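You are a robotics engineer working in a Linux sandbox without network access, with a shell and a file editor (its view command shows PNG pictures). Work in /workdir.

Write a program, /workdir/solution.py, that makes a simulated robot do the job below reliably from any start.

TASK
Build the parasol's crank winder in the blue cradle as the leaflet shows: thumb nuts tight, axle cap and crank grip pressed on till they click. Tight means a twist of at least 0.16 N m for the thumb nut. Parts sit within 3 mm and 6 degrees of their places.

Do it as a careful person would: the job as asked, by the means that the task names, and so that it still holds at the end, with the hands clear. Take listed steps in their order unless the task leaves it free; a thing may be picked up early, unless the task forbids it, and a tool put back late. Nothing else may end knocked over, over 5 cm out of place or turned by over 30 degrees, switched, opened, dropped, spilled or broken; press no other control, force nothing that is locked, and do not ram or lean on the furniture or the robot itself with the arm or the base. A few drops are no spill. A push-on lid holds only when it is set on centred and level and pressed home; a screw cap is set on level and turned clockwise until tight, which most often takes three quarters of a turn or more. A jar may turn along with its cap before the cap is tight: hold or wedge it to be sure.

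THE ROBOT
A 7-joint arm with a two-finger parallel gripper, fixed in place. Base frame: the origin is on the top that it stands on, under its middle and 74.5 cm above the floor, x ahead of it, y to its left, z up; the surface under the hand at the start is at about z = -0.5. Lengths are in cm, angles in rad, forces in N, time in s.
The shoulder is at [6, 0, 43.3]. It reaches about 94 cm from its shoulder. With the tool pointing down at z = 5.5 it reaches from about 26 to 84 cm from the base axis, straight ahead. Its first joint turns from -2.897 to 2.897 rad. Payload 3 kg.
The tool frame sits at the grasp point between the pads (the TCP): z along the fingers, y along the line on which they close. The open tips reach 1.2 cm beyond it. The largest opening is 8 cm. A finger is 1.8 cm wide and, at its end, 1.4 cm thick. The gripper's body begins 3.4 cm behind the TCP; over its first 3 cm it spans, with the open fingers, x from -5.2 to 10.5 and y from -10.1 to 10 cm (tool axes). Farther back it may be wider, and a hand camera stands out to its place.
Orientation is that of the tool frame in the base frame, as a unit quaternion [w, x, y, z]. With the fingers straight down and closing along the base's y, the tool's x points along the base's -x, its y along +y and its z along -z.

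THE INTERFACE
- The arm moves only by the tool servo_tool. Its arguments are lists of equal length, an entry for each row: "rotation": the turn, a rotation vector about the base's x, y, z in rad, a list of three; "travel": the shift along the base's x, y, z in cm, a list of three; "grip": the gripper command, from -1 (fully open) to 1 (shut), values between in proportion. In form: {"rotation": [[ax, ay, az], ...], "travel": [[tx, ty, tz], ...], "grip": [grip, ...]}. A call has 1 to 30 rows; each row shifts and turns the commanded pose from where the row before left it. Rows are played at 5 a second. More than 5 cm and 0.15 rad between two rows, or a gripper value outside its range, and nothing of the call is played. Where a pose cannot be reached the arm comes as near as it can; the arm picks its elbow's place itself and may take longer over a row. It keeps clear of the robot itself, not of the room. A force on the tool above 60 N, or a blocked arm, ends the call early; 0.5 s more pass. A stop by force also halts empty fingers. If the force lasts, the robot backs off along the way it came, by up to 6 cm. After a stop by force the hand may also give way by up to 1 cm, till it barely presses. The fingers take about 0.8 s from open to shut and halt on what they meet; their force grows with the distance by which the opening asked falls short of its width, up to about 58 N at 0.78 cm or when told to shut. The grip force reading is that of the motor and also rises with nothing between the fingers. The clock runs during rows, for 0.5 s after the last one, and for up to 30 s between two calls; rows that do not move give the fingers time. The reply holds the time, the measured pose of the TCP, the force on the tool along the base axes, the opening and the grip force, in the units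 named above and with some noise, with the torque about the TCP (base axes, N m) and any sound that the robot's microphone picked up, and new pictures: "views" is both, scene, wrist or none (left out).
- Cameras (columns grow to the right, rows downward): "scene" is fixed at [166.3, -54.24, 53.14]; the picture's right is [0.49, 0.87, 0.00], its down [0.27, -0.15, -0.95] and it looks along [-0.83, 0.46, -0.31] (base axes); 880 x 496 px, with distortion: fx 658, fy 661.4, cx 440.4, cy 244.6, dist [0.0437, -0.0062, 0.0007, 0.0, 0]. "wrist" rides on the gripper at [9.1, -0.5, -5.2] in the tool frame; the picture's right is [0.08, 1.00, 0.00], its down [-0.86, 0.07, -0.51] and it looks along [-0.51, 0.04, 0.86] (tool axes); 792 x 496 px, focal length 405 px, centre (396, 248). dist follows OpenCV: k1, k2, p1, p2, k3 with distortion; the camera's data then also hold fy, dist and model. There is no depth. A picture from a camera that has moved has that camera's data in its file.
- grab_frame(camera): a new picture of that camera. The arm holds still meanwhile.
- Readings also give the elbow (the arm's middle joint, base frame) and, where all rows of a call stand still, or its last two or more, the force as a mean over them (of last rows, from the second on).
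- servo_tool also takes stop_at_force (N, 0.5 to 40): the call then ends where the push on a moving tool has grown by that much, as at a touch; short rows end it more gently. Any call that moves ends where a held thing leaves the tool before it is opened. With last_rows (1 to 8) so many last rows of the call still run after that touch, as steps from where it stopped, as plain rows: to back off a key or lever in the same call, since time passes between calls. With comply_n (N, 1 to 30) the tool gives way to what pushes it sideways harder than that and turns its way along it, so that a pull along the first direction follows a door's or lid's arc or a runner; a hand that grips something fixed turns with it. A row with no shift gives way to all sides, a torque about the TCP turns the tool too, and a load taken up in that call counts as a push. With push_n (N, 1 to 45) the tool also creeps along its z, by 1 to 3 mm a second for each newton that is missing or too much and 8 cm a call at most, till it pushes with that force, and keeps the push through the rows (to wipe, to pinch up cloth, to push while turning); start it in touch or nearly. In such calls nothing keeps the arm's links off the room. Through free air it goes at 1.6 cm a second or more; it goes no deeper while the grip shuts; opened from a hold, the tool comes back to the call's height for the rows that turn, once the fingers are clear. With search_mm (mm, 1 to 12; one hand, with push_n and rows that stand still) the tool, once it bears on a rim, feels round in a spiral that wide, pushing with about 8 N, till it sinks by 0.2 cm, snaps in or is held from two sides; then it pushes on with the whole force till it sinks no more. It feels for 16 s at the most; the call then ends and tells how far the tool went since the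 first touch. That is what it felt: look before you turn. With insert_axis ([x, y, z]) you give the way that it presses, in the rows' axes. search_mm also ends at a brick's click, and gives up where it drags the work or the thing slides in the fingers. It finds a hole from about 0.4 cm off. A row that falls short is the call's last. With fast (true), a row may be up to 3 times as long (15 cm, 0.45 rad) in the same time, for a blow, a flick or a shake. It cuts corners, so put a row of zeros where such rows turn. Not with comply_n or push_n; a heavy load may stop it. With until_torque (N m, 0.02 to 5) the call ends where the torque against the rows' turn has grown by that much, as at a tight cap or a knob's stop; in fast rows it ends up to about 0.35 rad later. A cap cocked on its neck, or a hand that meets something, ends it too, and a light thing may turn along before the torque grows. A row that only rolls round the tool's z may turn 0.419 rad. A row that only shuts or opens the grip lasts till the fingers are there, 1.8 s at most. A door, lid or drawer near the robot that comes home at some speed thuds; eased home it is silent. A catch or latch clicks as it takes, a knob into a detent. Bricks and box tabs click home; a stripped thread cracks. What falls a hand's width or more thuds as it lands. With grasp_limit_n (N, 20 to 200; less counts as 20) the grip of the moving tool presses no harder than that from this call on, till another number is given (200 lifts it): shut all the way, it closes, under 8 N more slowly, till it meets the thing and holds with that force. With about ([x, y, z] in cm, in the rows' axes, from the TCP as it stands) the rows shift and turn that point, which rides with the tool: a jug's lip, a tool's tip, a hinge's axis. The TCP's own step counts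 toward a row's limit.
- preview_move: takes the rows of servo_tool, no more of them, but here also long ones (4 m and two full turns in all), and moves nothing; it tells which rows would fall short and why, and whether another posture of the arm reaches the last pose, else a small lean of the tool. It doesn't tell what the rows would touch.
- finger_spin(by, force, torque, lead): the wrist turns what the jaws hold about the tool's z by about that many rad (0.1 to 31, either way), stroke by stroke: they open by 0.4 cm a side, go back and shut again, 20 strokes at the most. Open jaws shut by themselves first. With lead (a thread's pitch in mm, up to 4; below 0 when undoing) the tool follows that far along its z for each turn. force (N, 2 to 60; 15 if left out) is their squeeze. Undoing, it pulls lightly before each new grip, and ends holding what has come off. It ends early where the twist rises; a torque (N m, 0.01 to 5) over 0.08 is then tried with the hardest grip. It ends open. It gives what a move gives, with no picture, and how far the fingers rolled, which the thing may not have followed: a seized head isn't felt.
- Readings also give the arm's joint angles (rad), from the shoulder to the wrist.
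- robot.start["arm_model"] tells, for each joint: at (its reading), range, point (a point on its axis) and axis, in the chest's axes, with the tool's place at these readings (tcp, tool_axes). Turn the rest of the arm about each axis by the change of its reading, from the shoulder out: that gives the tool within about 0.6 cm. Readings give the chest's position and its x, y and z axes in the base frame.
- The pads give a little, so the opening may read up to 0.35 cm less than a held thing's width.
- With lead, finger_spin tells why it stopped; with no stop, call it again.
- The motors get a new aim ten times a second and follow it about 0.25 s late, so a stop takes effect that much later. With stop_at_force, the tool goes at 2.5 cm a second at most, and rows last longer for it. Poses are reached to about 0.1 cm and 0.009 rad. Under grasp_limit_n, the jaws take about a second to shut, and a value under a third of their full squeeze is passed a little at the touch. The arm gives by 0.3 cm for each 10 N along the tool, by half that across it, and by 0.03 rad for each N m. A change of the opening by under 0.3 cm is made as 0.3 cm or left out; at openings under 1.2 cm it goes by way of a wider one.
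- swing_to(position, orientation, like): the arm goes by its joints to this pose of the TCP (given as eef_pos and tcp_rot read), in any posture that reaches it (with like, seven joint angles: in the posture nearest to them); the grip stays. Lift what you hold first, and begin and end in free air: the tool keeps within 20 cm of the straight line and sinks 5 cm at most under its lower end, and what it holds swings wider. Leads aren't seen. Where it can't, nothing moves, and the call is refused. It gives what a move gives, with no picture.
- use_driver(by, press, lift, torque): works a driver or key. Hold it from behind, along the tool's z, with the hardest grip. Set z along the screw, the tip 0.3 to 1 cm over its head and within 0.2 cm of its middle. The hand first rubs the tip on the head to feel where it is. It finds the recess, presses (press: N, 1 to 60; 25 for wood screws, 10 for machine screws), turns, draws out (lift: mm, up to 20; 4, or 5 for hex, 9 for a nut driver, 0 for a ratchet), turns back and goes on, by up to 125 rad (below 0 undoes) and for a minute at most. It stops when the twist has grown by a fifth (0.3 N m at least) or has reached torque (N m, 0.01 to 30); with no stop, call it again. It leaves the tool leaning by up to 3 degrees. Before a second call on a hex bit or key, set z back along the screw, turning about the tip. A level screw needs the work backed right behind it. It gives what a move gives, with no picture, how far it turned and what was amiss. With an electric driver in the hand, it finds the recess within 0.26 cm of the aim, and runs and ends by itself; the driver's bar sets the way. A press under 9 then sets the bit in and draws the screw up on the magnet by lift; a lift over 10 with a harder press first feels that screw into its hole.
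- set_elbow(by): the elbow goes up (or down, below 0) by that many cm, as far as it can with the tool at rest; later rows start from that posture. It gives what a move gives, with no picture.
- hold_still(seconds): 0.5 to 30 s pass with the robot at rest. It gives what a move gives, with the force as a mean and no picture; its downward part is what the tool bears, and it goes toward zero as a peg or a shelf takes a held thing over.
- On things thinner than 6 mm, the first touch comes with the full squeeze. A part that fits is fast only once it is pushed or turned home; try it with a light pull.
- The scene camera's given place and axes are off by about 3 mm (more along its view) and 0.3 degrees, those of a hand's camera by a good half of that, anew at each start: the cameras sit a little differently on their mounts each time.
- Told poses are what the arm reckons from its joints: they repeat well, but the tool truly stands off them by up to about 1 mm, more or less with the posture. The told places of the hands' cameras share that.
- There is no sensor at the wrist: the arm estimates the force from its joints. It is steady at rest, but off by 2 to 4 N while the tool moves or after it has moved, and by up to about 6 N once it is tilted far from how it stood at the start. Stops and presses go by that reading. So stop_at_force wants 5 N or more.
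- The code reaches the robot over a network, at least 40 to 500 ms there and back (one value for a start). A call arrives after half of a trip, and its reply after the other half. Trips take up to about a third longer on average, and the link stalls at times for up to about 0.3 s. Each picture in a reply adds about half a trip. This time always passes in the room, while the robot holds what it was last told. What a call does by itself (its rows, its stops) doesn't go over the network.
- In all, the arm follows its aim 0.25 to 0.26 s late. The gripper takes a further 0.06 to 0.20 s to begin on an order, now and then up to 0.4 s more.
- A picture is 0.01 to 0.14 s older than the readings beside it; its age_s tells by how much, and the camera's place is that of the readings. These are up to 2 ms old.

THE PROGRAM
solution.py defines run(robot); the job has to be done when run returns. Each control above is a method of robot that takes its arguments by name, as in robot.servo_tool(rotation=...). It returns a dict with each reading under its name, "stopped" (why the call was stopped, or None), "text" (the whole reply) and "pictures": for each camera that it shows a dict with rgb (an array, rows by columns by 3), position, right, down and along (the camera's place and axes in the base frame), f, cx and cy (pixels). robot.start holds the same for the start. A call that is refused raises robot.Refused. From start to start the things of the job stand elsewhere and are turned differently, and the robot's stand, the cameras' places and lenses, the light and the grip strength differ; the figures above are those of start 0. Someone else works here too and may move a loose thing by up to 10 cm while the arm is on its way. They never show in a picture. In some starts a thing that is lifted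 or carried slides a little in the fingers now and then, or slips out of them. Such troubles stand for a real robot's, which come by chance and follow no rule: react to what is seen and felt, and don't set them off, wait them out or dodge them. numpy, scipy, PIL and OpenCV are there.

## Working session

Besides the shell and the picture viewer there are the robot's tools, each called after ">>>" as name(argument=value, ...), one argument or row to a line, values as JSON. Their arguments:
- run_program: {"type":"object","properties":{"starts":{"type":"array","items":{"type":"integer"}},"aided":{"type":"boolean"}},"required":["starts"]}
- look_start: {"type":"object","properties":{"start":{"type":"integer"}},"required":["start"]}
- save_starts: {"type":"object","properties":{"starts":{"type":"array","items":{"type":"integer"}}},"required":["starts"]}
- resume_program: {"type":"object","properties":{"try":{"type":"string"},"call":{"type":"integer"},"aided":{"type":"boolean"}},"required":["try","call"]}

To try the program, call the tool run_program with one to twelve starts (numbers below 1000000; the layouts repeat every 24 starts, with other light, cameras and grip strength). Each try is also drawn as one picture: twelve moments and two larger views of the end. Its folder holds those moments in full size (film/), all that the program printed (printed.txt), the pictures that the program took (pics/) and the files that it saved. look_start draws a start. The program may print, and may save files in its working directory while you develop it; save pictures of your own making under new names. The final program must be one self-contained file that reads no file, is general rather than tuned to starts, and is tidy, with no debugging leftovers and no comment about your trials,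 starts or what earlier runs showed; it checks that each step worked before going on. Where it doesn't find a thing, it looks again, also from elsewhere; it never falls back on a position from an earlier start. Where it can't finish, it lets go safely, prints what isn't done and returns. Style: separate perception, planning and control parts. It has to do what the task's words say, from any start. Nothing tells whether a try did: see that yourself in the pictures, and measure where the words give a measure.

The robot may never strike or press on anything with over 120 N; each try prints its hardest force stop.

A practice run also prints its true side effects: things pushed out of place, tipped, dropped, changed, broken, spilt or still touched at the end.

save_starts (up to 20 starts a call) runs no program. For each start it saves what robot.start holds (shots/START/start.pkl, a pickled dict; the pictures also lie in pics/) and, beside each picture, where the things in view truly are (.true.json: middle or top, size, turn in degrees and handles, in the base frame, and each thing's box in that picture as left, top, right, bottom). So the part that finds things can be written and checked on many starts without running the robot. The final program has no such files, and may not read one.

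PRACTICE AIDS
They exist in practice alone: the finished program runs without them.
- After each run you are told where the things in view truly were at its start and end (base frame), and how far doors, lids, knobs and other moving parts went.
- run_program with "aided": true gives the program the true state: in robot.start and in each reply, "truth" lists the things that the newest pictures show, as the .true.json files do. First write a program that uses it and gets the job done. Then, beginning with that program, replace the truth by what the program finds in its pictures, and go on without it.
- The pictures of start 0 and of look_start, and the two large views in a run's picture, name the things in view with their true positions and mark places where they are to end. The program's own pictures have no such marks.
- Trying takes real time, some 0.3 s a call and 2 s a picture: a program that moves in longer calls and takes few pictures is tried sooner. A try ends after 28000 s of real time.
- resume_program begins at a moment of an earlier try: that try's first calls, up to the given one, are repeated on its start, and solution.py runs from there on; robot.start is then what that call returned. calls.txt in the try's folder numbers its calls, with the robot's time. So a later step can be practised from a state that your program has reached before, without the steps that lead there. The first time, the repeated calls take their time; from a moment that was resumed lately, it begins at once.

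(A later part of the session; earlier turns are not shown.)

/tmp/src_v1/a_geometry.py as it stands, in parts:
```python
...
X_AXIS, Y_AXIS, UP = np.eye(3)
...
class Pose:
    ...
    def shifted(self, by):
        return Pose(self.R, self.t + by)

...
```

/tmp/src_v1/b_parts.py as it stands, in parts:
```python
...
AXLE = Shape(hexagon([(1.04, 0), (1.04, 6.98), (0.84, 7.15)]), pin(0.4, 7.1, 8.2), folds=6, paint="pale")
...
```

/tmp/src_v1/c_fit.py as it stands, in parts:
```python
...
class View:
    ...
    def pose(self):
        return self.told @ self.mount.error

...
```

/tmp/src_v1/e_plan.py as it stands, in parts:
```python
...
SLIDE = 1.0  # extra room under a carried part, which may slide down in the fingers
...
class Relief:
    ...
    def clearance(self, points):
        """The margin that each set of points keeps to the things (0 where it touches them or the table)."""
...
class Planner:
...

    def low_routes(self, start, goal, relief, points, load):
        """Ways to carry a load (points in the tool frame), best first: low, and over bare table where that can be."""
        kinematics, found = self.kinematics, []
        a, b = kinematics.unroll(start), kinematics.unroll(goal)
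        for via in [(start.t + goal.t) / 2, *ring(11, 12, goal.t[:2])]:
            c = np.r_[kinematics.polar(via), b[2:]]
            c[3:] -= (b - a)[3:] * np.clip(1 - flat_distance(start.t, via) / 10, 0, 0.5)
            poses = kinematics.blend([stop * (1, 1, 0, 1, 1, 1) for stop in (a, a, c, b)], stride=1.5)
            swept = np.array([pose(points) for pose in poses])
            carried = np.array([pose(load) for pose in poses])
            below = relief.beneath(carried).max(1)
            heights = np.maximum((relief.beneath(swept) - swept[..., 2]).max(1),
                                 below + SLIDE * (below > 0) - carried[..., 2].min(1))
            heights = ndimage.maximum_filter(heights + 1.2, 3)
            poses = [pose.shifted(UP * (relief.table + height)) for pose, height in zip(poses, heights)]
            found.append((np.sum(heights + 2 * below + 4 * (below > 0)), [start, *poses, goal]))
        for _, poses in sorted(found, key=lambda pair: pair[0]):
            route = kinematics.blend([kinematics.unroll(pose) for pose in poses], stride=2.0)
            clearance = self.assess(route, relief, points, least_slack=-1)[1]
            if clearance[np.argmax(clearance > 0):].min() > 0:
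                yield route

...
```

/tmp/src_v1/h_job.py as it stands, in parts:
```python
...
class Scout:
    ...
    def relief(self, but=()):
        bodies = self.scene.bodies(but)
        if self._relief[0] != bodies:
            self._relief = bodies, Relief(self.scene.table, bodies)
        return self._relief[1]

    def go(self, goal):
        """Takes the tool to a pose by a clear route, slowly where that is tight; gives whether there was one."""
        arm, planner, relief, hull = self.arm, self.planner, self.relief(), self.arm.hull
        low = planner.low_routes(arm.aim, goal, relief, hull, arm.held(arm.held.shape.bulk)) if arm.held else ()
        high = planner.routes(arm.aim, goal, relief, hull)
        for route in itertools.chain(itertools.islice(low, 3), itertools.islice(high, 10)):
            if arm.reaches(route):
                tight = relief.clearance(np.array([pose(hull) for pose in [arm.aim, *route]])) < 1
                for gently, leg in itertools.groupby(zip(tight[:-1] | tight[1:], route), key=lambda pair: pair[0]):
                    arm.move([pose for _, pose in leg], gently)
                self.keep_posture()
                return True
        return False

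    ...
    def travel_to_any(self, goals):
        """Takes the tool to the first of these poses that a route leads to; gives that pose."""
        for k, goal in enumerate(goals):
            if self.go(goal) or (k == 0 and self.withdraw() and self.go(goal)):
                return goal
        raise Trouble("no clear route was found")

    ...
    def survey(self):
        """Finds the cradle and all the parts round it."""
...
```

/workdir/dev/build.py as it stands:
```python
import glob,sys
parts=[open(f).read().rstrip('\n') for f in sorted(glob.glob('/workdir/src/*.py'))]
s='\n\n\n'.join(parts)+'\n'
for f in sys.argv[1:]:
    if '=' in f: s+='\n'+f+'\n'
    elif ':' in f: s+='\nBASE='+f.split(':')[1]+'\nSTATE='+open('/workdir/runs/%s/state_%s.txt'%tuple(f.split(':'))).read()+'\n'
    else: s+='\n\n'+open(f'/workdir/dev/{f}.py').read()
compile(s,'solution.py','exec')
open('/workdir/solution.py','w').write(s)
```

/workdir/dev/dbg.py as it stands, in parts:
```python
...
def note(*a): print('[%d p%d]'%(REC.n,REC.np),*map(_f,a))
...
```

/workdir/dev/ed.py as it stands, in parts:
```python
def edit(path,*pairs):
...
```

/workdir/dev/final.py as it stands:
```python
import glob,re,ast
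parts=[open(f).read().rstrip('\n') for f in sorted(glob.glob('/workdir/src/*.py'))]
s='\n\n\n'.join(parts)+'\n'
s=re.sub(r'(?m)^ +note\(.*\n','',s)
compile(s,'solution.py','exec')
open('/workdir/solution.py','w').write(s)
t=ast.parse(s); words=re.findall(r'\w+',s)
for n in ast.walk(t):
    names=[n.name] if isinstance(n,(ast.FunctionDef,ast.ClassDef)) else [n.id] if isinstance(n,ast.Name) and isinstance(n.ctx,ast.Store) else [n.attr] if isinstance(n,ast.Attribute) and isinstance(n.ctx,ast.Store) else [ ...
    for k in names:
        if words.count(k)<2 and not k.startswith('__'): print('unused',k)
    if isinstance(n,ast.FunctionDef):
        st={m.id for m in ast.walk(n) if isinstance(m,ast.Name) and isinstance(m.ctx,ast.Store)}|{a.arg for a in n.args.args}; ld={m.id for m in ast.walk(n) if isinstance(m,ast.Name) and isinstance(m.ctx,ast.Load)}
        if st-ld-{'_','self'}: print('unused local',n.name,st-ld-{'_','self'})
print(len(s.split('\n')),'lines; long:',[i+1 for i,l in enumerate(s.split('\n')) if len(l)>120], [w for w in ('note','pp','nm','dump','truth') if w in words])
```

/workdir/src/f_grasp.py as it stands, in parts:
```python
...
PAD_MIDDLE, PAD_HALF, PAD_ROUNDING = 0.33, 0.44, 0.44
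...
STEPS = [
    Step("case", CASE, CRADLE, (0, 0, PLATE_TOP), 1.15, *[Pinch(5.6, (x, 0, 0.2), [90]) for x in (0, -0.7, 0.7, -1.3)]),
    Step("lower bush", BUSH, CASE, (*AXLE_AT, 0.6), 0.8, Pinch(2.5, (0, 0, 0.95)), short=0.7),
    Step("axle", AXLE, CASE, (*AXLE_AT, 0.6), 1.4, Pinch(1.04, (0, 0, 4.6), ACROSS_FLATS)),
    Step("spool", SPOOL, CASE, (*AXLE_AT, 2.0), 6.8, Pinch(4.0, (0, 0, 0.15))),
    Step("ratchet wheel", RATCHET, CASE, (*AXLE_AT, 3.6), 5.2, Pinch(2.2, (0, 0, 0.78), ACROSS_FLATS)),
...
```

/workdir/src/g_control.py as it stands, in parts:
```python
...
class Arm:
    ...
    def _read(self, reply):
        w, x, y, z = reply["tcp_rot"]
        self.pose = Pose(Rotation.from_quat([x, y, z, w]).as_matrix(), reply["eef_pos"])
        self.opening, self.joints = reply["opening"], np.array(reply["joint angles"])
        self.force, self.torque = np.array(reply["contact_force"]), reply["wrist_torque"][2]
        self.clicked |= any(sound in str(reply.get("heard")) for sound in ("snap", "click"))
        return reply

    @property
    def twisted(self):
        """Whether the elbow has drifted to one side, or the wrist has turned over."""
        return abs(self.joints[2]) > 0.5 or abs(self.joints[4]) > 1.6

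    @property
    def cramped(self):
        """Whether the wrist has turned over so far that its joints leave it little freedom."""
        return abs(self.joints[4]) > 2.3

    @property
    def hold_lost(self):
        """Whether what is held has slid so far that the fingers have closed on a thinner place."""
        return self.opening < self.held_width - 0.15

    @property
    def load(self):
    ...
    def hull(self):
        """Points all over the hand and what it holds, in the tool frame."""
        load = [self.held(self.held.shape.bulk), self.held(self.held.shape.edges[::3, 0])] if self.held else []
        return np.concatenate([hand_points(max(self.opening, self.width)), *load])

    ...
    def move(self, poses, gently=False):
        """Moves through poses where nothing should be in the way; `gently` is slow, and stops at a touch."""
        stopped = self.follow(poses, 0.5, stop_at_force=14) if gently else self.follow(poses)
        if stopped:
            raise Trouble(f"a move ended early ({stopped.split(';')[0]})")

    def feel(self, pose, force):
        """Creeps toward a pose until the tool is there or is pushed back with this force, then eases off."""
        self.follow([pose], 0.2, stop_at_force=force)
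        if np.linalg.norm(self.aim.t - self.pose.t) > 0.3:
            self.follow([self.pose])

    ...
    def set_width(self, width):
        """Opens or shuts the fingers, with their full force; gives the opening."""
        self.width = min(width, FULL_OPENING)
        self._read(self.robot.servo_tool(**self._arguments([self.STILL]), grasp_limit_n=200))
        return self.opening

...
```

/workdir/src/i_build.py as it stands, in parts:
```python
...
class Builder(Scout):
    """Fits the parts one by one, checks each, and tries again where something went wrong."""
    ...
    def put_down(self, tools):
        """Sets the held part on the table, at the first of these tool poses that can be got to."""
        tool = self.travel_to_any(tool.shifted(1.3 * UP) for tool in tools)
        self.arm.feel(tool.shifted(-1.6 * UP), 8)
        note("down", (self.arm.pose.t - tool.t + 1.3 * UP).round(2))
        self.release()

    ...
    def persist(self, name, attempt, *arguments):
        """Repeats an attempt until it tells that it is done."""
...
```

```bash
cd /workdir && rm -rf dev/src_v3 && cp -r src dev/src_v3 && grep -n "SLIDE" src/*.py && grep -n -A22 "^def measure_held" src/*.py && cat > dev/e_tmp.py <<'E'
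exec(open('/workdir/dev/ed.py').read())
edit('src/g_control.py',('''    @property
    def load(self):''','''    @property
    def slide(self):
        """How far what is held may slide down and still hang in the fingers: the axle, all the way to its top."""
        if self.held and self.held.shape is AXLE:
            return float(np.linalg.norm(self.held(AXLE.high * UP))) + PAD_MIDDLE + PAD_HALF
        return SLIDE

    @property
    def load(self):'''))
edit('src/e_plan.py',('''    def low_routes(self, start, goal, relief, points, load):
        """Ways to carry a load (points in the tool frame), best first: low, and over bare table where that can be."""
''','''    def low_routes(self, start, goal, relief, points, load, slide):
        """Ways to carry a load (points in the tool frame), best first: over bare table where that can be, and
        just so high that it stays clear if it slides down by `slide`."""
'''),('below + SLIDE * (below > 0) - carried','below + slide - SLIDE * (below == 0) - carried'))
edit('src/h_job.py',('''        low = planner.low_routes(arm.aim, goal, relief, hull, arm.held(arm.held.shape.bulk)) if arm.held else ()
''','''        load = arm.held(arm.held.shape.bulk) if arm.held else hull[:0]
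        low = planner.low_routes(arm.aim, goal, relief, hull, load, arm.slide) if arm.held else ()
'''),('''                tight = relief.clearance(np.array([pose(hull) for pose in [arm.aim, *route]])) < 1
''','''                swept = [np.r_[pose(hull), pose(load) - UP * (arm.slide - SLIDE)] for pose in [arm.aim, *route]]
                tight = relief.clearance(np.array(swept)) < 1
'''))
edit('src/i_build.py',('''        tool = self.travel_to_any(tool.shifted(1.3 * UP) for tool in tools)
        self.arm.feel(tool.shifted(-1.6 * UP), 8)
        note("down", (self.arm.pose.t - tool.t + 1.3 * UP).round(2))
''','''        height = self.arm.slide + 0.3
        tool = self.travel_to_any(tool.shifted(height * UP) for tool in tools)
        self.arm.feel(tool.shifted(-(height + 0.3) * UP), 8)
        note("down", (self.arm.pose.t - tool.t + height * UP).round(2))
'''))
E
python3 dev/e_tmp.py && python3 dev/build.py dbg rec && cat dev/lg dev/brief
```

```text
src/e_plan.py:5:SLIDE = 1.0  # extra room under a carried part, which may slide down in the fingers
src/e_plan.py:227:                                 below + SLIDE * (below > 0) - carried[..., 2].min(1))
src/i_build.py:143:            self.travel(seated().shifted(UP * (entry + SLIDE + 0.8)))
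src/d_find.py:54:def measure_held(body, view, others):
src/d_find.py-55-    """The fit of a part between the fingers, where it may have slid or swung."""
src/d_find.py-56-    axes, pads = view.tool.R, view.tool([0, 0, 0.4])
src/d_find.py-57-    options = dict(axes=axes, tolerances=(5, 3, 2, 1.2, 0.8, 0.6))
src/d_find.py-58-    fit = Fit(body, [view], [0.1, 0.05, 0.05, 0.01, 0.03, 0.05, 0.005], others, **options)
src/d_find.py-59-    swung = [body.moved_to(body.pose.turned(axes[:, 1] * angle * abs(angle), pads).shifted(-0.5 * UP))
src/d_find.py-60-             for angle in np.linspace(-0.72, 0.72, 25)]
src/d_find.py-61-    guesses = [guess for _, guess in sweep(swung, [view], 1.2, others, keep=5, slack=3, along=axes.T[::2], close=True)]
src/d_find.py-62-    slid = best_fit(guesses, [view], [0.3, 0.05, 0.3, 0.02, 0.1, 0.1, 1e-5], others, **options)
src/d_find.py-63-    return slid if slid.support > max(fit.support + 0.1, 0.3) else fit
src/d_find.py-64-
src/d_find.py-65-
src/d_find.py-66-def seat_camera(views, sideways):
src/d_find.py-67-    """Shifts the wrist camera's seat until the fingers show where they are; gives the shift (tool frame)."""
src/d_find.py-68-    across = (-0.3, 0, 0.3) if sideways else (0,)
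src/d_find.py-69-    shifts = []
src/d_find.py-70-    for view in views:
src/d_find.py-71-        fingers = view.blockers[0]
src/d_find.py-72-        guesses = [fingers.moved_to(view.tool @ Pose(t=shift))
src/d_find.py-73-                   for shift in itertools.product(across, across, (-0.3, -0.15, 0, 0.15, 0.3))]
src/d_find.py-74-        fit = best_fit(guesses, [view], leeway(shift=0.3 if sideways else 0.03, height=0.3, turn=0),
src/d_find.py-75-                       axes=view.tool.R, tolerances=(5, 3, 2, 1, 0.7))
src/d_find.py-76-        shifts.append(-view.tool.inv(fit.body.pose.t))
#!/bin/bash
# show log of the newest (or given) run
d=${1:-$(ls /workdir/runs | sort | tail -1)}
sed 's/  */ /g;s/\[ /[/g;s/ \]/]/g;s/\([^0-9]\)0\./\1./g' /workdir/runs/$d/log.txt | cut -c1-180
#!/usr/bin/env python3
# condensed log: only unusual lines
import sys,re,glob,os
def num(s): return [float(x) for x in re.findall(r'-?\d+\.?\d*',s)]
for a in sys.argv[1:]:
  for d in sorted(glob.glob('/workdir/runs/%03d*'%int(a))):
    if not os.path.exists(d+'/log.txt'): continue
    print('##',os.path.basename(d)); step=''; shown=True; prev=''; asides={}
    for l in open(d+'/log.txt'):
        l=l.rstrip(); m=re.match(r'\[\d+ p\d+\] +(\S+) (.*)',l); show=True
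        if m:
            k,r=m.groups(); v=num(r)
            if k=='=====':
                name=r.split(' STATE')[0]; step='' if 'survey' in l else l; shown=not step; prev=name; continue
            if k=="search": show=bool(step) or "None" in r or v[0]<0.44
            elif k=='cradle': show=v[0]<0.6
            elif k=='measure': show=v[1]<0.45 or max(map(abs,v[2:5]))>0.25
            elif k=='direct': show=False
            elif k=='aside': l=l[:l.index('aside')+5]+' tilt %.0f'%v[6]; asides[prev]=asides.get(prev,0)+1; show=asides[prev]>1
            elif k=='closed': show=not -0.36<v[0]-v[1]<0.1 or max(map(abs,v[2:5]))>0.15
            elif k=='down': show=abs(v[2])>0.2
            elif k=='held': show=v[0]<0.42 or max(map(abs,v[2:5]))>0.2 or max(map(abs,v[5:7]))>2
            elif k=='host': show=v[0]<0.36 or max(map(abs,v[2:5]))>0.16 or max(map(abs,v[5:8]))>2
            elif k=='lowered': show=False; low=l
            elif k=='searched': l=low+' | '+l
            elif k=='twirled': show=v[1]<12 or abs(v[0]-0.6)>0.15
            elif k=='check': show=v[1]<0.42 or max(map(abs,v[9:12]))>0.16
            elif k=='press': show='False' in r
            elif k=='push': show=False
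            elif k=='tighten': show=0.12<v[1]<0.22 or v[1]>0.5
            elif k=='swing': show=abs(v[0])>2
        if l.startswith('real'): show=False
        if show:
            if not shown: l=step.split('=====')[1].replace('STATE','S')+': '+l; shown=True
            print(re.sub(r'(?<![0-9])0\.','.',re.sub(r' +',' ',l).replace('[ ','[').replace(' ]',']'))[:190])
    for l in open(d+'/calls_log.txt'):
        m=re.search(r'heard: (\w+)|leant.*|passed its limit',l)
        if m: print('  call',l.split()[0],m.group(0),end=';')
    print()
```

```bash
cd /workdir && diff -r dev/src_v3 src; tail -3 solution.py | cut -c1-100; ls runs | tail -2
```

```text
diff -r dev/src_v3/e_plan.py src/e_plan.py
215,216c215,217
<     def low_routes(self, start, goal, relief, points, load):
<         """Ways to carry a load (points in the tool frame), best first: low, and over bare table where that can be."""
---
>     def low_routes(self, start, goal, relief, points, load, slide):
>         """Ways to carry a load (points in the tool frame), best first: over bare table where that can be, and
>         just so high that it stays clear if it slides down by `slide`."""
227c228
<                                  below + SLIDE * (below > 0) - carried[..., 2].min(1))
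---
>                                  below + slide - SLIDE * (below == 0) - carried[..., 2].min(1))
diff -r dev/src_v3/g_control.py src/g_control.py
48a49,55
>     def slide(self):
>         """How far what is held may slide down and still hang in the fingers: the axle, all the way to its top."""
>         if self.held and self.held.shape is AXLE:
>             return float(np.linalg.norm(self.held(AXLE.high * UP))) + PAD_MIDDLE + PAD_HALF
>         return SLIDE
> 
>     @property
diff -r dev/src_v3/h_job.py src/h_job.py
26c26,27
<         low = planner.low_routes(arm.aim, goal, relief, hull, arm.held(arm.held.shape.bulk)) if arm.held else ()
---
>         load = arm.held(arm.held.shape.bulk) if arm.held else hull[:0]
>         low = planner.low_routes(arm.aim, goal, relief, hull, load, arm.slide) if arm.held else ()
30c31,32
<                 tight = relief.clearance(np.array([pose(hull) for pose in [arm.aim, *route]])) < 1
---
>                 swept = [np.r_[pose(hull), pose(load) - UP * (arm.slide - SLIDE)] for pose in [arm.aim, *route]]
>                 tight = relief.clearance(np.array(swept)) < 1
diff -r dev/src_v3/i_build.py src/i_build.py
99,101c99,102
<         tool = self.travel_to_any(tool.shifted(1.3 * UP) for tool in tools)
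<         self.arm.feel(tool.shifted(-1.6 * UP), 8)
<         note("down", (self.arm.pose.t - tool.t + 1.3 * UP).round(2))
---
>         height = self.arm.slide + 0.3
>         tool = self.travel_to_any(tool.shifted(height * UP) for tool in tools)
>         self.arm.feel(tool.shifted(-(height + 0.3) * UP), 8)
>         note("down", (self.arm.pose.t - tool.t + height * UP).round(2))
    _sys.stdout=keep
    _pk.dump(REC.calls,open('calls.pkl','wb'))
    print(''.join(open('log.txt').readlines()[-2:])[-250:])
066_start9603
067_start9603
```

>>> run_program(
  starts=[9603,4804],
  aided=true,
)

```text
start 9603: the program ran to its end; ended at 1422 s after 741 calls; force stops 0; side effects: none; picture: runs/068_start9603/film.png
truly, at the start (base frame, cm): green winder case middle [41.9, -18.8, 2.8], turned 141.0 degrees; brass bush middle [51.3, 42.5, 0.2], turned 44.0 degrees; hex axle middle [44.7, 0.4, 4.0], turned 67.0 degrees; cord spool middle [23.9, 13.4, 0.3], turned 167.0 degrees; ratchet wheel middle [62.2, 44.8, 0.2], turned -62.0 degrees; red pawl middle [37.4, 34.9, 0.1], turned 14.0 degrees; green hood middle [74.0, 43.7, 2.0], turned -174.0 degrees; brass bush middle [56.4, 17.3, 0.2], turned 122.0 degrees; crank arm middle [32.8, 30.7, 0.9], turned 36.0 degrees; thumb nut middle [40.6, 45.7, 0.2], turned -96.0 degrees; thumb nut middle [27.7, 22.3, 0.2], turned -150.0 degrees; red axle cap middle [65.2, 34.0, 0.3], turned -76.0 degrees; crank grip middle [49.5, 35.8, 0.6], turned -161.0 degrees; wooden axle block middle [44.7, 0.4, 0.8], turned -139.0 degrees; leaflet middle [71.1, 2.9, 13.8], turned -126.0 degrees
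truly, at the end (base frame, cm): green winder case middle [47.1, 20.5, 3.6], turned -126.0 degrees; green hood middle [47.1, 20.4, 4.2], turned -126.0 degrees; brass bush middle [47.5, 20.9, 6.5], turned 166.0 degrees; crank arm middle [46.1, 18.9, 8.6], turned -126.0 degrees; thumb nut middle [43.8, 16.0, 6.4], turned -154.0 degrees; thumb nut middle [50.4, 25.1, 6.4], turned 119.0 degrees; red axle cap middle [47.6, 20.9, 9.1], turned 167.0 degrees; crank grip middle [44.4, 16.7, 9.8], turned 167.0 degrees; wooden axle block middle [44.7, 0.4, 0.8], turned -139.0 degrees; leaflet middle [71.1, 2.9, 13.8], turned -126.0 degrees
[447 p123] ===== withdrawal STATE 739
real 1311 cpu 122 pics 123 mem 524

start 4804: the program ran to its end; ended at 1250 s after 731 calls; force stops 0; side effects: none; picture: runs/068_start4804/film.png
truly, at the start (base frame, cm): green winder case middle [62.9, 9.4, 2.6], turned 66.0 degrees; brass bush middle [33.3, 33.8, -0.2], turned -86.0 degrees; hex axle middle [61.0, 37.6, 3.9], turned -25.0 degrees; cord spool middle [41.7, 38.3, -0.1], turned -42.0 degrees; ratchet wheel middle [11.3, 26.2, -0.2], turned 137.0 degrees; red pawl middle [53.3, 7.0, -0.3], turned -176.0 degrees; green hood middle [34.6, 5.3, 1.7], turned -69.0 degrees; brass bush middle [52.6, 38.4, -0.2], turned 64.0 degrees; crank arm middle [44.2, 30.2, 0.6], turned -178.0 degrees; thumb nut middle [61.5, 27.9, -0.2], turned -79.0 degrees; thumb nut middle [18.9, 29.2, -0.2], turned 55.0 degrees; red axle cap middle [65.2, -3.0, -0.1], turned 82.0 degrees; crank grip middle [73.4, 36.8, 0.3], turned -48.0 degrees; leaflet middle [46.9, 53.1, 11.4], turned -1.0 degrees; wooden axle block middle [61.1, 37.6, 0.5], turned 3.0 degrees
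truly, at the end (base frame, cm): green winder case middle [47.2, 22.3, 3.4], turned 2.0 degrees; green hood middle [47.3, 22.3, 4.1], turned 2.0 degrees; brass bush middle [46.7, 22.3, 6.6], turned 59.0 degrees; crank arm middle [49.3, 22.3, 8.7], turned 1.0 degrees; thumb nut middle [53.2, 22.5, 6.4], turned -26.0 degrees; thumb nut middle [41.3, 22.1, 6.4], turned 119.0 degrees; red axle cap middle [46.7, 22.2, 9.3], turned 83.0 degrees; crank grip middle [52.3, 22.4, 10.1], turned 8.0 degrees; wooden axle block middle [61.1, 37.6, 0.5], turned 3.0 degrees; leaflet middle [46.9, 53.1, 11.4], turned -1.0 degrees
[443 p120] ===== withdrawal STATE 729
real 1265 cpu 131 pics 120 mem 536
```

```bash
cd /workdir && python3 dev/final.py && dev/brief 68; for d in runs/068*; do echo $d; awk '/===== axle S/{p=1} /===== spool/{p=0} p' $d/log.txt | sed 's/  */ /g' | cut -c1-150; done
```

```text
unused local ignored {'shape'}
2280 lines; long: [] []
## 068_start4804
 hood S 306: hood: it slipped out of the fingers
 hood S 327: [187 p67] search Search HOOD .73 [45.83 12.37 -.83] r[.3 -.2 -4.7]
 first thumb nut S 395: [250 p80] twirled .79 12
first thumb nut: it is tight, at .25 N m
 second thumb nut S 456: [278 p86] lowered [.06 .04 .97] drop .00 False | [279 p86] searched [-.12 -.19 .73]
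[280 p86] pushed [-.06 -.1 .68] False
[304 p86] tighten 2.86 .13
second thumb nut: it is tight, at .31 N m
 crank arm S 573: crank arm: it slipped out of the fingers
 crank arm S 592: [364 p99] guide .14 .16 [-.03 .04 .41] r[1.9 -. 2.8]
[368 p102] search Search CRANK .53 [32.34 33.77 -.82] r[.1 -. 55.9]
 axle cap S 642: axle cap: it has clicked
 crank grip S 675: [417 p118] held .61 261 [.19 -.02 -.07] r[.1 -3.8 2.2]
[423 p118] lowered [.02 -.01 .78] drop .00 False | [423 p118] searched [.02 -.01 .78]
[425 p118] pushed [.04 .06 .21] False
crank grip: it has clicked
 crank's turn S 729: The winder is built.
  call 400 heard: snap;  call 439 heard: snap;
## 068_start9603
 spool S 196: [119 p45] lowered [.08 .12 5.64] drop 2.30 False | [120 p45] searched [.09 -.14 2.02]
[121 p45] pushed [.05 -.18 2.25] False
 ratchet wheel S 230: [145 p51] lowered [.03 .06 4.03] drop .00 False | [146 p51] searched [-.13 -.19 .08]
[148 p51] pushed [-.04 -.13 .09] False
 hood S 307: hood: a move ended early (out of reach)
 first thumb nut S 368: first thumb nut: it is tight, at .31 N m
 second thumb nut S 419: second thumb nut: it is tight, at .32 N m
 upper bush S 475: upper bush: it slipped out of the fingers
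 upper bush S 494: [302 p85] guide .11 .28 [.26 -.19 .04] r[-1.4 .3 1.]
[305 p88] search Search BUSH .61 [53.9 15.45 .38] r[-19.6 89.5 149.7]
 upper bush S 533: [323 p93] measure .79 .79 moved [-.42 -.43 -.] tilt 62.88 low .02
[323 p93] aside tilt 14
 axle cap S 640: axle cap: it has clicked
 crank grip S 688: [422 p114] measure .29 .29 moved [-.02 -.08 .02] tilt 83.33 low .11
[422 p114] forget GRIP
crank grip: it is not where it was seen
 crank grip S 694: [426 p117] search Search GRIP .80 [50.07 48.44 .51] r[-47.1 92.6 -109.9]
[437 p121] held .74 159 [.14 -.02 .33] r[. . -.7]
crank grip: it has clicked
 crank's turn S 739: The winder is built.
  call 416 heard: snap;  call 443 heard: snap;
runs/068_start4804
[82 p34] ===== axle STATE 153
[84 p36] measure 0.44 0.51 moved [-0.02 -0.02 0.02] tilt 0.13 low 0.53
[84 p36] direct [0. 0. 6.11] r[-127.3 127.3 0. ] tilt 0.13 [46.55 22.41 0.62] r[0. 0. 1.9]
[90 p37] closed 1.08 want 1.11 [-0. 0.03 -0.04] r[ 0. -0.1 0.3]
[93 p38] held 0.49 348 [ 0.05 0.02 -0.01] r[ 0.1 -0.8 0.4]
[93 p38] host CASE 0.68 1662 [-0.03 0.01 0.03] r[0. 0. 0.1]
[96 p38] lowered [-0.03 -0.02 0.11] drop 0.00 False
[100 p40] host CASE 0.69 2581 [ 0.02 -0.08 0.02] r[-0. -0. 0.2]
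[100 p40] check 0.49 0.57 [-0.02 0.01 0.05] r[ 0. -0. -0.2] free 0.48 [-0. 0.03 0.08] r[ 0.2 -0.2 -0.2]
runs/068_start9603
[71 p32] ===== axle STATE 138
[73 p34] measure 0.44 0.52 moved [-0.01 -0. 0.05] tilt 0.21 low 0.42
[73 p34] direct [0. 0. 5.81] r[ -46.6 -173.9 -0. ] tilt 0.21 [47.36 21.05 0.96] r[ -0. -0. -126.1]
[78 p35] closed 0.99 want 1.04 [ 0.01 0. -0.03] r[0.1 0.1 0. ]
[82 p36] held 0.68 261 [0.12 0.03 0.03] r[ 0.1 -1.5 -0.4]
[82 p36] host CASE 0.66 1240 [-0.01 0. -0.03] r[ 0. -0. 0.]
[88 p36] lowered [0.01 0.07 0.07] drop 0.00 False
[93 p38] host CASE 0.69 2196 [-0. -0.02 0.01] r[ 0. 0. -0.]
[93 p38] check 0.50 0.58 [-0.05 -0.01 0.08] r[ 0. -0. -0.5] free 0.50 [-0.06 0.01 0.12] r[ 0.2 0.1 -1. ]
```

```bash
cd /workdir && cat > dev/t_slide.py <<'E'
_take=Builder.take; _n=[0]
def take(self,body,grasp,views):
    _take(self,body,grasp,views)
    if not _n[0]:
        _n[0]=1; arm=self.arm; held=arm.held; arm.held=None
        arm.set_width(2); arm.move([arm.aim.shifted(UP*HIGHER)]); arm.set_width(0); arm.held=held; note('regrip',arm.opening)
Builder.take=take
def build(self):
    self.survey(); self.persist('axle',self.attempt,STEPS[2])
Builder.build=build
E
python3 dev/build.py 068_start9603:138 HIGHER=2.7 dbg t_slide rec; grep -n -B6 -A6 "out of reach" runs/068_start9603/calls_log.txt | cut -c1-260 | head -30
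```

```text
12-  pic 7 wrist
13-6 servo_ 33.0 [-4.54, -0.28, -10.69]  -> [43.91, 18.62, 14.26] F [0.0, 0.0, -0.4] Tz 0.11 op 8.01 0.0
14-  pic 8 wrist
15-7 servo_ 38.0 [4.46, -0.97, 0.0]  -> [48.34, 17.56, 14.23] F [0.0, -0.9, -0.9] Tz 0.0 op 8.01 0.0
16-  pic 9 wrist
17-8 servo_ 42.8 [0.97, 4.46, 0.0]  -> [49.35, 22.06, 14.26] F [1.3, 0.1, -0.8] Tz -0.01 op 8.01 0.1
18:9 set_el 44.6  {'by': 30} -> [49.29, 22.1, 14.24] F [1.3, 0.4, -1.3] Tz 0.1 op 8.01 0.1 out of reach, approached as far as the arm can: row 1
19-  pic 10 wrist
20-10 servo_ 50.7 [-6.73, -16.65, 6.98]  -> [42.61, 5.46, 21.29] F [-0.2, 0.4, -0.6] Tz 0.03 op 8.01 0.0
21-  pic 11 wrist
22-11 servo_ 56.9 [-11.07, 21.34, 0.0]  -> [31.56, 26.78, 21.28] F [1.0, -0.5, -1.4] Tz 0.1 op 8.01 0.1
23:12 set_el 58.1  {'by': 30} -> [31.56, 26.77, 21.27] F [1.0, -0.4, -1.4] Tz 0.1 op 8.01 0.1 out of reach, approached as far as the arm can: row 1
24-13 swing_ 60.5  {'position': [31.542724802707447, 26.778348794300367, 21.35284149156795], 'orientation': [0.0, 0.9283693113741731, -0.37165901266973705, 0.0], 'like': [0.8092055250348542, -0.03170498925976348, 0.0, 2.822, 0.0, 0.34954768713200923, -1.570796
25-  pic 12 wrist
26-14 servo_ 64.2 [0.74, 16.94, -0.01]  -> [32.26, 43.74, 21.29] F [-0.2, -0.9, -0.5] Tz 0.01 op 8.01 0.0
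27-  pic 13 wrist
28-15 servo_ 69.5 [18.59, 3.33, 0.0]  -> [50.84, 47.06, 21.36] F [-0.6, 0.2, -1.0] Tz -0.04 op 8.01 0.1
29-  pic 14 wrist
30-16 servo_ 73.3 [15.03, -7.07, 0.0]  -> [65.92, 39.92, 21.34] F [-0.2, -1.3, -2.3] Tz 0.13 op 8.01 0.0
31-  pic 15 wrist
32-17 servo_ 77.0 [-5.82, -3.89, 0.0]  -> [60.09, 36.05, 21.38] F [1.0, 0.6, -2.3] Tz 0.05 op 8.01 0.0
33-  pic 16 wrist
34-18 servo_ 80.7 [6.59, -12.7, 0.0]  -> [66.63, 23.3, 21.37] F [1.1, 0.8, -0.5] Tz 0.01 op 8.01 0.0
35:19 set_el 82.3  {'by': 30} -> [66.69, 23.35, 21.38] F [1.0, 0.4, -0.4] Tz 0.08 op 8.01 0.1 out of reach, approached as far as the arm can: row 1
36-  pic 17 wrist
37-20 servo_ 87.2 [-30.28, 8.46, 0.0]  -> [36.37, 31.78, 21.34] F [-0.1, 0.0, 0.2] Tz 0.07 op 8.01 0.0
38-  pic 18 wrist
39-21 servo_ 92.5 [6.54, -34.55, 0.0]  -> [42.92, -2.69, 21.38] F [-2.0, 0.6, -1.4] Tz 0.01 op 8.01 0.1
40-  pic 19 wrist
41-22 servo_ 99.8 [-9.45, -22.11, 0.0]  -> [33.49, -24.83, 21.39] F [1.2, 2.4, 0.5] Tz 0.01 op 8.01 0.0
```

>>> resume_program(
  try="068_start9603",
  call=138,
  aided=true,
)

```text
start 9603: the program ran to its end; ended at 396 s after 76 calls; force stops 0; side effects: none; picture: runs/069_start9603/film.png
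truly, at the start (base frame, cm): green winder case middle [41.9, -18.8, 2.8], turned 141.0 degrees; brass bush middle [51.3, 42.5, 0.2], turned 44.0 degrees; hex axle middle [44.7, 0.4, 4.0], turned 67.0 degrees; cord spool middle [23.9, 13.4, 0.3], turned 167.0 degrees; ratchet wheel middle [62.2, 44.8, 0.2], turned -62.0 degrees; red pawl middle [37.4, 34.9, 0.1], turned 14.0 degrees; green hood middle [74.0, 43.7, 2.0], turned -174.0 degrees; brass bush middle [56.4, 17.3, 0.2], turned 122.0 degrees; crank arm middle [32.8, 30.7, 0.9], turned 36.0 degrees; thumb nut middle [40.6, 45.7, 0.2], turned -96.0 degrees; thumb nut middle [27.7, 22.3, 0.2], turned -150.0 degrees; red axle cap middle [65.2, 34.0, 0.3], turned -76.0 degrees; crank grip middle [49.5, 35.8, 0.6], turned -161.0 degrees; wooden axle block middle [44.7, 0.4, 0.8], turned -139.0 degrees; leaflet middle [71.1, 2.9, 13.8], turned -126.0 degrees
truly, at the end (base frame, cm): green winder case middle [46.9, 20.5, 3.6], turned -126.0 degrees; brass bush middle [47.3, 21.0, 1.6], turned -52.0 degrees; hex axle middle [47.3, 21.0, 5.0], turned -127.0 degrees; cord spool middle [23.9, 13.4, 0.3], turned 167.0 degrees; ratchet wheel middle [62.2, 44.8, 0.2], turned -62.0 degrees; red pawl middle [37.4, 34.9, 0.1], turned 14.0 degrees; green hood middle [74.0, 43.7, 2.0], turned -174.0 degrees; brass bush middle [56.4, 17.3, 0.2], turned 122.0 degrees; crank arm middle [32.8, 30.7, 0.9], turned 36.0 degrees; thumb nut middle [40.6, 45.7, 0.2], turned -96.0 degrees; thumb nut middle [27.7, 22.3, 0.2], turned -150.0 degrees; red axle cap middle [65.2, 34.0, 0.3], turned -76.0 degrees; crank grip middle [49.5, 35.8, 0.6], turned -161.0 degrees; wooden axle block middle [44.7, 0.4, 0.8], turned -139.0 degrees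; leaflet middle [71.1, 2.9, 13.8], turned -126.0 degrees
[46 p11] ===== withdrawal STATE 210
real 92 cpu 10 pics 11 mem 379
```

```bash
cd /workdir && dev/lg; head -22 runs/069*/calls_log.txt | cut -c1-200; python3 dev/build.py 068_start9603:138 HIGHER=1.9 dbg t_slide rec
```

```text
[0 p1] ===== axle STATE 139
[3 p3] measure .50 .59 moved [-. .01 .09] tilt .18 low .47
[3 p3] direct [. . 5.81] r[-46.6 -173.9 .] tilt .18 [47.36 21.05 .96] r[-. -. -126.1]
[9 p4] closed .99 want 1.04 [-.02 -.07 -.01] r[. -.1 .1]
[12 p4] regrip .66
[16 p5] held .56 276 [-.22 .01 1.88] r[. 4.4 8.5]
axle: it has slid too far in the fingers
[16 p5] ===== axle STATE 165
[21 p5] down [-.07 . -.22]
[26 p7] measure .66 .77 moved [.77 -.17 -1.9] tilt 90.11 low .04
[26 p7] direct [.47 -.77 5.59] r[-126.4 73. 56.4] tilt 42.00 [47.36 21.05 .96] r[. . 53.9]
[31 p8] closed 1.05 want 1.17 [-.03 -.04 .03] r[-.1 .2 .]
[35 p9] held .64 389 [-.01 .01 -.01] r[-. -.4 .3]
[35 p9] host CASE .62 1469 [.05 .02 -.04] r[. -. .1]
[41 p9] lowered [.11 -.03 .11] drop .00 False
[46 p11] host CASE .71 2237 [. -.06 .01] r[. . -.1]
[46 p11] check .49 .57 [-. -.03 .06] r[. . -.1] free .50 [-.03 -.03 .1] r[-.1 .2 -.7]
The winder is built.
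[46 p11] ===== withdrawal STATE 210
real 92 cpu 10 pics 11 mem 379
  pic 1 wrist
1 servo_ 258.0 [-1.33, -20.42, 4.58]  -> [44.98, 1.15, 12.82] F [0.3, -0.5, -1.1] Tz 0.17 op 8.01 0.0
  pic 2 wrist
2 servo_ 266.5 [-0.85, -0.24, 0.0]  -> [44.15, 0.75, 12.86] F [0.1, 0.6, -1.0] Tz 0.01 op 8.01 0.0
3 servo_ 268.9 [-0.2, -0.06, 0.0]  -> [43.9, 0.76, 12.95] F [-0.8, -0.7, 0.1] Tz 0.11 op 8.01 0.1
  pic 3 wrist
4 servo_ 276.5 [0.67, -0.38, -2.54]  -> [44.58, 0.38, 10.32] F [-0.3, -0.5, -0.2] Tz 0.12 op 2.46 0.0
  pic 4 wrist
5 servo_ 280.1 [0.0, 0.02, -4.09] {'stop_at_force': 14} -> [44.52, 0.4, 6.3] F [0.0, 0.6, -1.0] Tz 0.04 op 2.46 0.0
6 servo_ 281.2 [0.1, 0.04, -0.01]  -> [44.65, 0.41, 6.32] F [0.3, 0.6, -1.1] Tz 0.03 op 2.46 0.0
7 servo_ 282.5 [0.03, 0.03, -0.02]  -> [44.61, 0.4, 6.3] F [0.2, -0.1, -1.6] Tz 0.02 op 2.46 0.0
8 servo_ 283.8 [0.0, 0.0, -0.4] {'stop_at_force': 7} -> [44.7, 0.4, 5.9] F [0.2, -0.3, -0.3] Tz 0.11 op 2.46 0.2
9 servo_ 285.4 [0.0, 0.0, 0.0] {'grasp_limit_n': 200} -> [44.68, 0.39, 5.89] F [0.19, -0.24, -0.28] Tz 0.1 op 0.99 50.4
10 servo_ 286.8 [0.0, 0.0, 0.0] {'grasp_limit_n': 200} -> [44.68, 0.39, 5.89] F [0.23, -0.25, -0.32] Tz 0.11 op 2.01 0.1
11 servo_ 287.9 [0.0, 0.0, 2.7]  -> [44.6, 0.4, 8.52] F [2.0, 1.3, 0.2] Tz -0.06 op 2.01 0.1
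12 servo_ 289.3 [0.0, 0.0, 0.0] {'grasp_limit_n': 200} -> [44.65, 0.4, 8.51] F [2.02, 1.63, 0.24] Tz -0.06 op 0.66 49.6
13 servo_ 292.6 [0.0, 0.0, 3.68] {'stop_at_force': 14} -> [44.64, 0.39, 12.24] F [-1.5, -1.1, -2.0] Tz 0.04 op 0.66 50.2
14 servo_ 299.5 [10.29, 12.53, -2.36]  -> [54.96, 12.97, 9.83] F [0.5, 1.5, -1.5] Tz 0.07 op 0.66 50.5
15 servo_ 302.5 [-7.63, 8.05, 1.33]  -> [47.29, 21.03, 11.21] F [-2.1, 0.0, -0.5] Tz 0.04 op 0.66 49.4
16 servo_ 304.1 [0.0, 0.0, -1.25] {'stop_at_force': 14} -> [47.33, 21.04, 9.98] F [-0.4, 0.8, -1.1] Tz 0.19 op 0.66 50.3
  pic 5 wrist
17 servo_ 306.2 [0.0, 0.0, 0.0] {'grasp_limit_n': 200} -> [47.32, 21.03, 9.96] F [-0.39, 0.75, -1.1] Tz 0.19 op 0.66 50.1
```

>>> resume_program(
  try="068_start9603",
  call=138,
  aided=true,
)

```text
start 9603: the program ran to its end; ended at 329 s after 43 calls; force stops 0; side effects: none; picture: runs/070_start9603/film.png
truly, at the start (base frame, cm): green winder case middle [41.9, -18.8, 2.8], turned 141.0 degrees; brass bush middle [51.3, 42.5, 0.2], turned 44.0 degrees; hex axle middle [44.7, 0.4, 4.0], turned 67.0 degrees; cord spool middle [23.9, 13.4, 0.3], turned 167.0 degrees; ratchet wheel middle [62.2, 44.8, 0.2], turned -62.0 degrees; red pawl middle [37.4, 34.9, 0.1], turned 14.0 degrees; green hood middle [74.0, 43.7, 2.0], turned -174.0 degrees; brass bush middle [56.4, 17.3, 0.2], turned 122.0 degrees; crank arm middle [32.8, 30.7, 0.9], turned 36.0 degrees; thumb nut middle [40.6, 45.7, 0.2], turned -96.0 degrees; thumb nut middle [27.7, 22.3, 0.2], turned -150.0 degrees; red axle cap middle [65.2, 34.0, 0.3], turned -76.0 degrees; crank grip middle [49.5, 35.8, 0.6], turned -161.0 degrees; wooden axle block middle [44.7, 0.4, 0.8], turned -139.0 degrees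; leaflet middle [71.1, 2.9, 13.8], turned -126.0 degrees
truly, at the end (base frame, cm): green winder case middle [47.0, 20.5, 3.6], turned -126.0 degrees; brass bush middle [47.3, 21.0, 1.6], turned -52.0 degrees; hex axle middle [47.3, 21.0, 5.0], turned -65.0 degrees; cord spool middle [23.9, 13.4, 0.3], turned 167.0 degrees; ratchet wheel middle [62.2, 44.8, 0.2], turned -62.0 degrees; red pawl middle [37.4, 34.9, 0.1], turned 14.0 degrees; green hood middle [74.0, 43.7, 2.0], turned -174.0 degrees; brass bush middle [56.4, 17.3, 0.2], turned 122.0 degrees; crank arm middle [32.8, 30.7, 0.9], turned 36.0 degrees; thumb nut middle [40.6, 45.7, 0.2], turned -96.0 degrees; thumb nut middle [27.7, 22.3, 0.2], turned -150.0 degrees; red axle cap middle [65.2, 34.0, 0.3], turned -76.0 degrees; crank grip middle [49.5, 35.8, 0.6], turned -161.0 degrees; wooden axle block middle [44.7, 0.4, 0.8], turned -139.0 degrees; leaflet middle [71.1, 2.9, 13.8], turned -126.0 degrees
[24 p8] ===== withdrawal STATE 179
real 50 cpu 7 pics 8 mem 325
```

```bash
cd /workdir && dev/lg; python3 dev/final.py
```

```text
[0 p1] ===== axle STATE 139
[3 p3] measure .50 .59 moved [-.01 -.01 .1] tilt .01 low .47
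[3 p3] direct [. . 5.81] r[-127.3 -127.3 -.] tilt .01 [47.36 21.05 .96] r[-. -. -126.1]
[9 p4] closed .99 want 1.04 [-.01 -.04 -.05] r[-. .2 -.]
[12 p4] regrip .90
[16 p5] held .67 242 [.15 .01 1.89] r[-.3 -. .7]
[16 p5] host CASE .72 1274 [.03 .01 -.] r[. . .1]
[18 p6] held .71 240 [.02 .01 -.01] r[. -.9 -.2]
[18 p6] host CASE .72 1188 [.01 .01 -.01] r[. . -.]
[20 p6] lowered [. -.03 .16] drop .00 False
[24 p8] host CASE .71 2164 [.01 -.02 .01] r[. . .1]
[24 p8] check .53 .63 [.01 .03 .07] r[. . .6] free .52 [-. .04 .09] r[.1 .1 1.]
The winder is built.
[24 p8] ===== withdrawal STATE 179
real 50 cpu 7 pics 8 mem 325
unused local ignored {'shape'}
2280 lines; long: [] []
```

```bash
cd /workdir && cp solution.py dev/final_v4.py && grep -cE "note\(|truth" solution.py; grep -E "servo_.*out of reach" -B2 -A5 runs/068_start9603/calls_log.txt | cut -c1-230; awk '/===== hood S/{p=1} /===== first/{p=0} p' runs/068_start9603/log.txt | sed 's/  */ /g' | cut -c1-130
```

```text
0
182 servo_ 605.8 [0.0, 0.0, 0.0] {'grasp_limit_n': 200} -> [74.02, 43.52, 5.32] F [-0.32, 0.27, 2.46] Tz 0.15 op 2.73 49.9
183 servo_ 608.1 [0.0, 0.0, 1.43] {'stop_at_force': 14} -> [73.94, 43.58, 6.68] F [1.0, 0.4, -2.5] Tz 0.11 op 2.73 49.8
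184 servo_ 615.1 [-24.96, 15.32, 0.09]  -> [49.74, 58.41, 7.08] F [0.4, 0.5, -3.4] Tz 0.06 op 2.73 50.4 out of reach, approached as far as the arm can: row 30 (row 30: the arm is stretched; short by 1.0 cm and 0.105 rad)
185 servo_ 616.4 [0.0, 0.0, 0.0] {'grasp_limit_n': 200} -> [49.77, 58.38, 7.07] F [0.41, 0.55, -3.34] Tz 0.06 op 2.73 50.1
186 servo_ 620.0 [2.19, -10.17, -0.49]  -> [51.99, 48.19, 6.6] F [1.7, 1.3, -3.9] Tz 0.09 op 2.73 49.9
187 servo_ 622.6 [0.0, 0.0, -1.6] {'stop_at_force': 8} -> [52.07, 48.24, 5.3] F [-0.7, -0.7, 2.5] Tz 0.09 op 2.73 49.7
188 servo_ 623.7 [0.14, 0.0, 0.31]  -> [52.19, 48.13, 5.31] F [-0.4, 0.6, -2.6] Tz 0.21 op 2.73 50.2
189 servo_ 625.1 [0.0, 0.0, 0.0] {'grasp_limit_n': 200} -> [52.07, 48.11, 5.3] F [-0.48, -0.02, -2.33] Tz 0.1 op 3.63 0.1
[175 p59] ===== hood STATE 307
[177 p61] measure 0.84 0.84 moved [-0.02 0. -0.01] tilt 0.17 low 0.03
[177 p61] aside [-0.08 0.14 5.61] r[173. 22.8 -31.8] tilt 21.00 [52. 48.09 -0.41] r[0. 0. 0.]
[182 p62] closed 2.73 want 2.82 [-0.02 -0.02 -0.09] r[-0.2 0.1 -0.2]
hood: a move ended early (out of reach)
[184 p62] ===== hood STATE 325
[188 p62] down [ 0.26 -0.11 0.02]
[192 p64] measure 0.78 0.78 moved [-0.07 0.02 -0.03] tilt 0.26 low -0.02
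[192 p64] direct [-0. 0. 3.71] r[-180. -0. -0.] tilt 0.26 [47.05 20.53 1.75] r[ -0. -0. -126.3]
[198 p65] closed 5.58 want 5.60 [ 0.03 0.05 -0.06] r[-0.2 -0.3 0.2]
[200 p66] held 0.65 722 [-0.05 -0.02 -0.05] r[-0. -0.1 -0.3]
[200 p66] host CASE 0.66 282 [-0.01 -0.01 -0. ] r[-0. 0. 0.]
[207 p66] lowered [ 0.01 -0.06 0.53] drop 0.50 False
[212 p68] host CASE 0.49 366 [0.01 0. 0.03] r[ 0. 0. -0.1]
[212 p68] check 0.69 0.69 [0.03 0.03 0.06] r[-0. -0. 0.] free 0.70 [ 0.04 -0. 0.07] r[-0.4 -0.1 -0. ]
```

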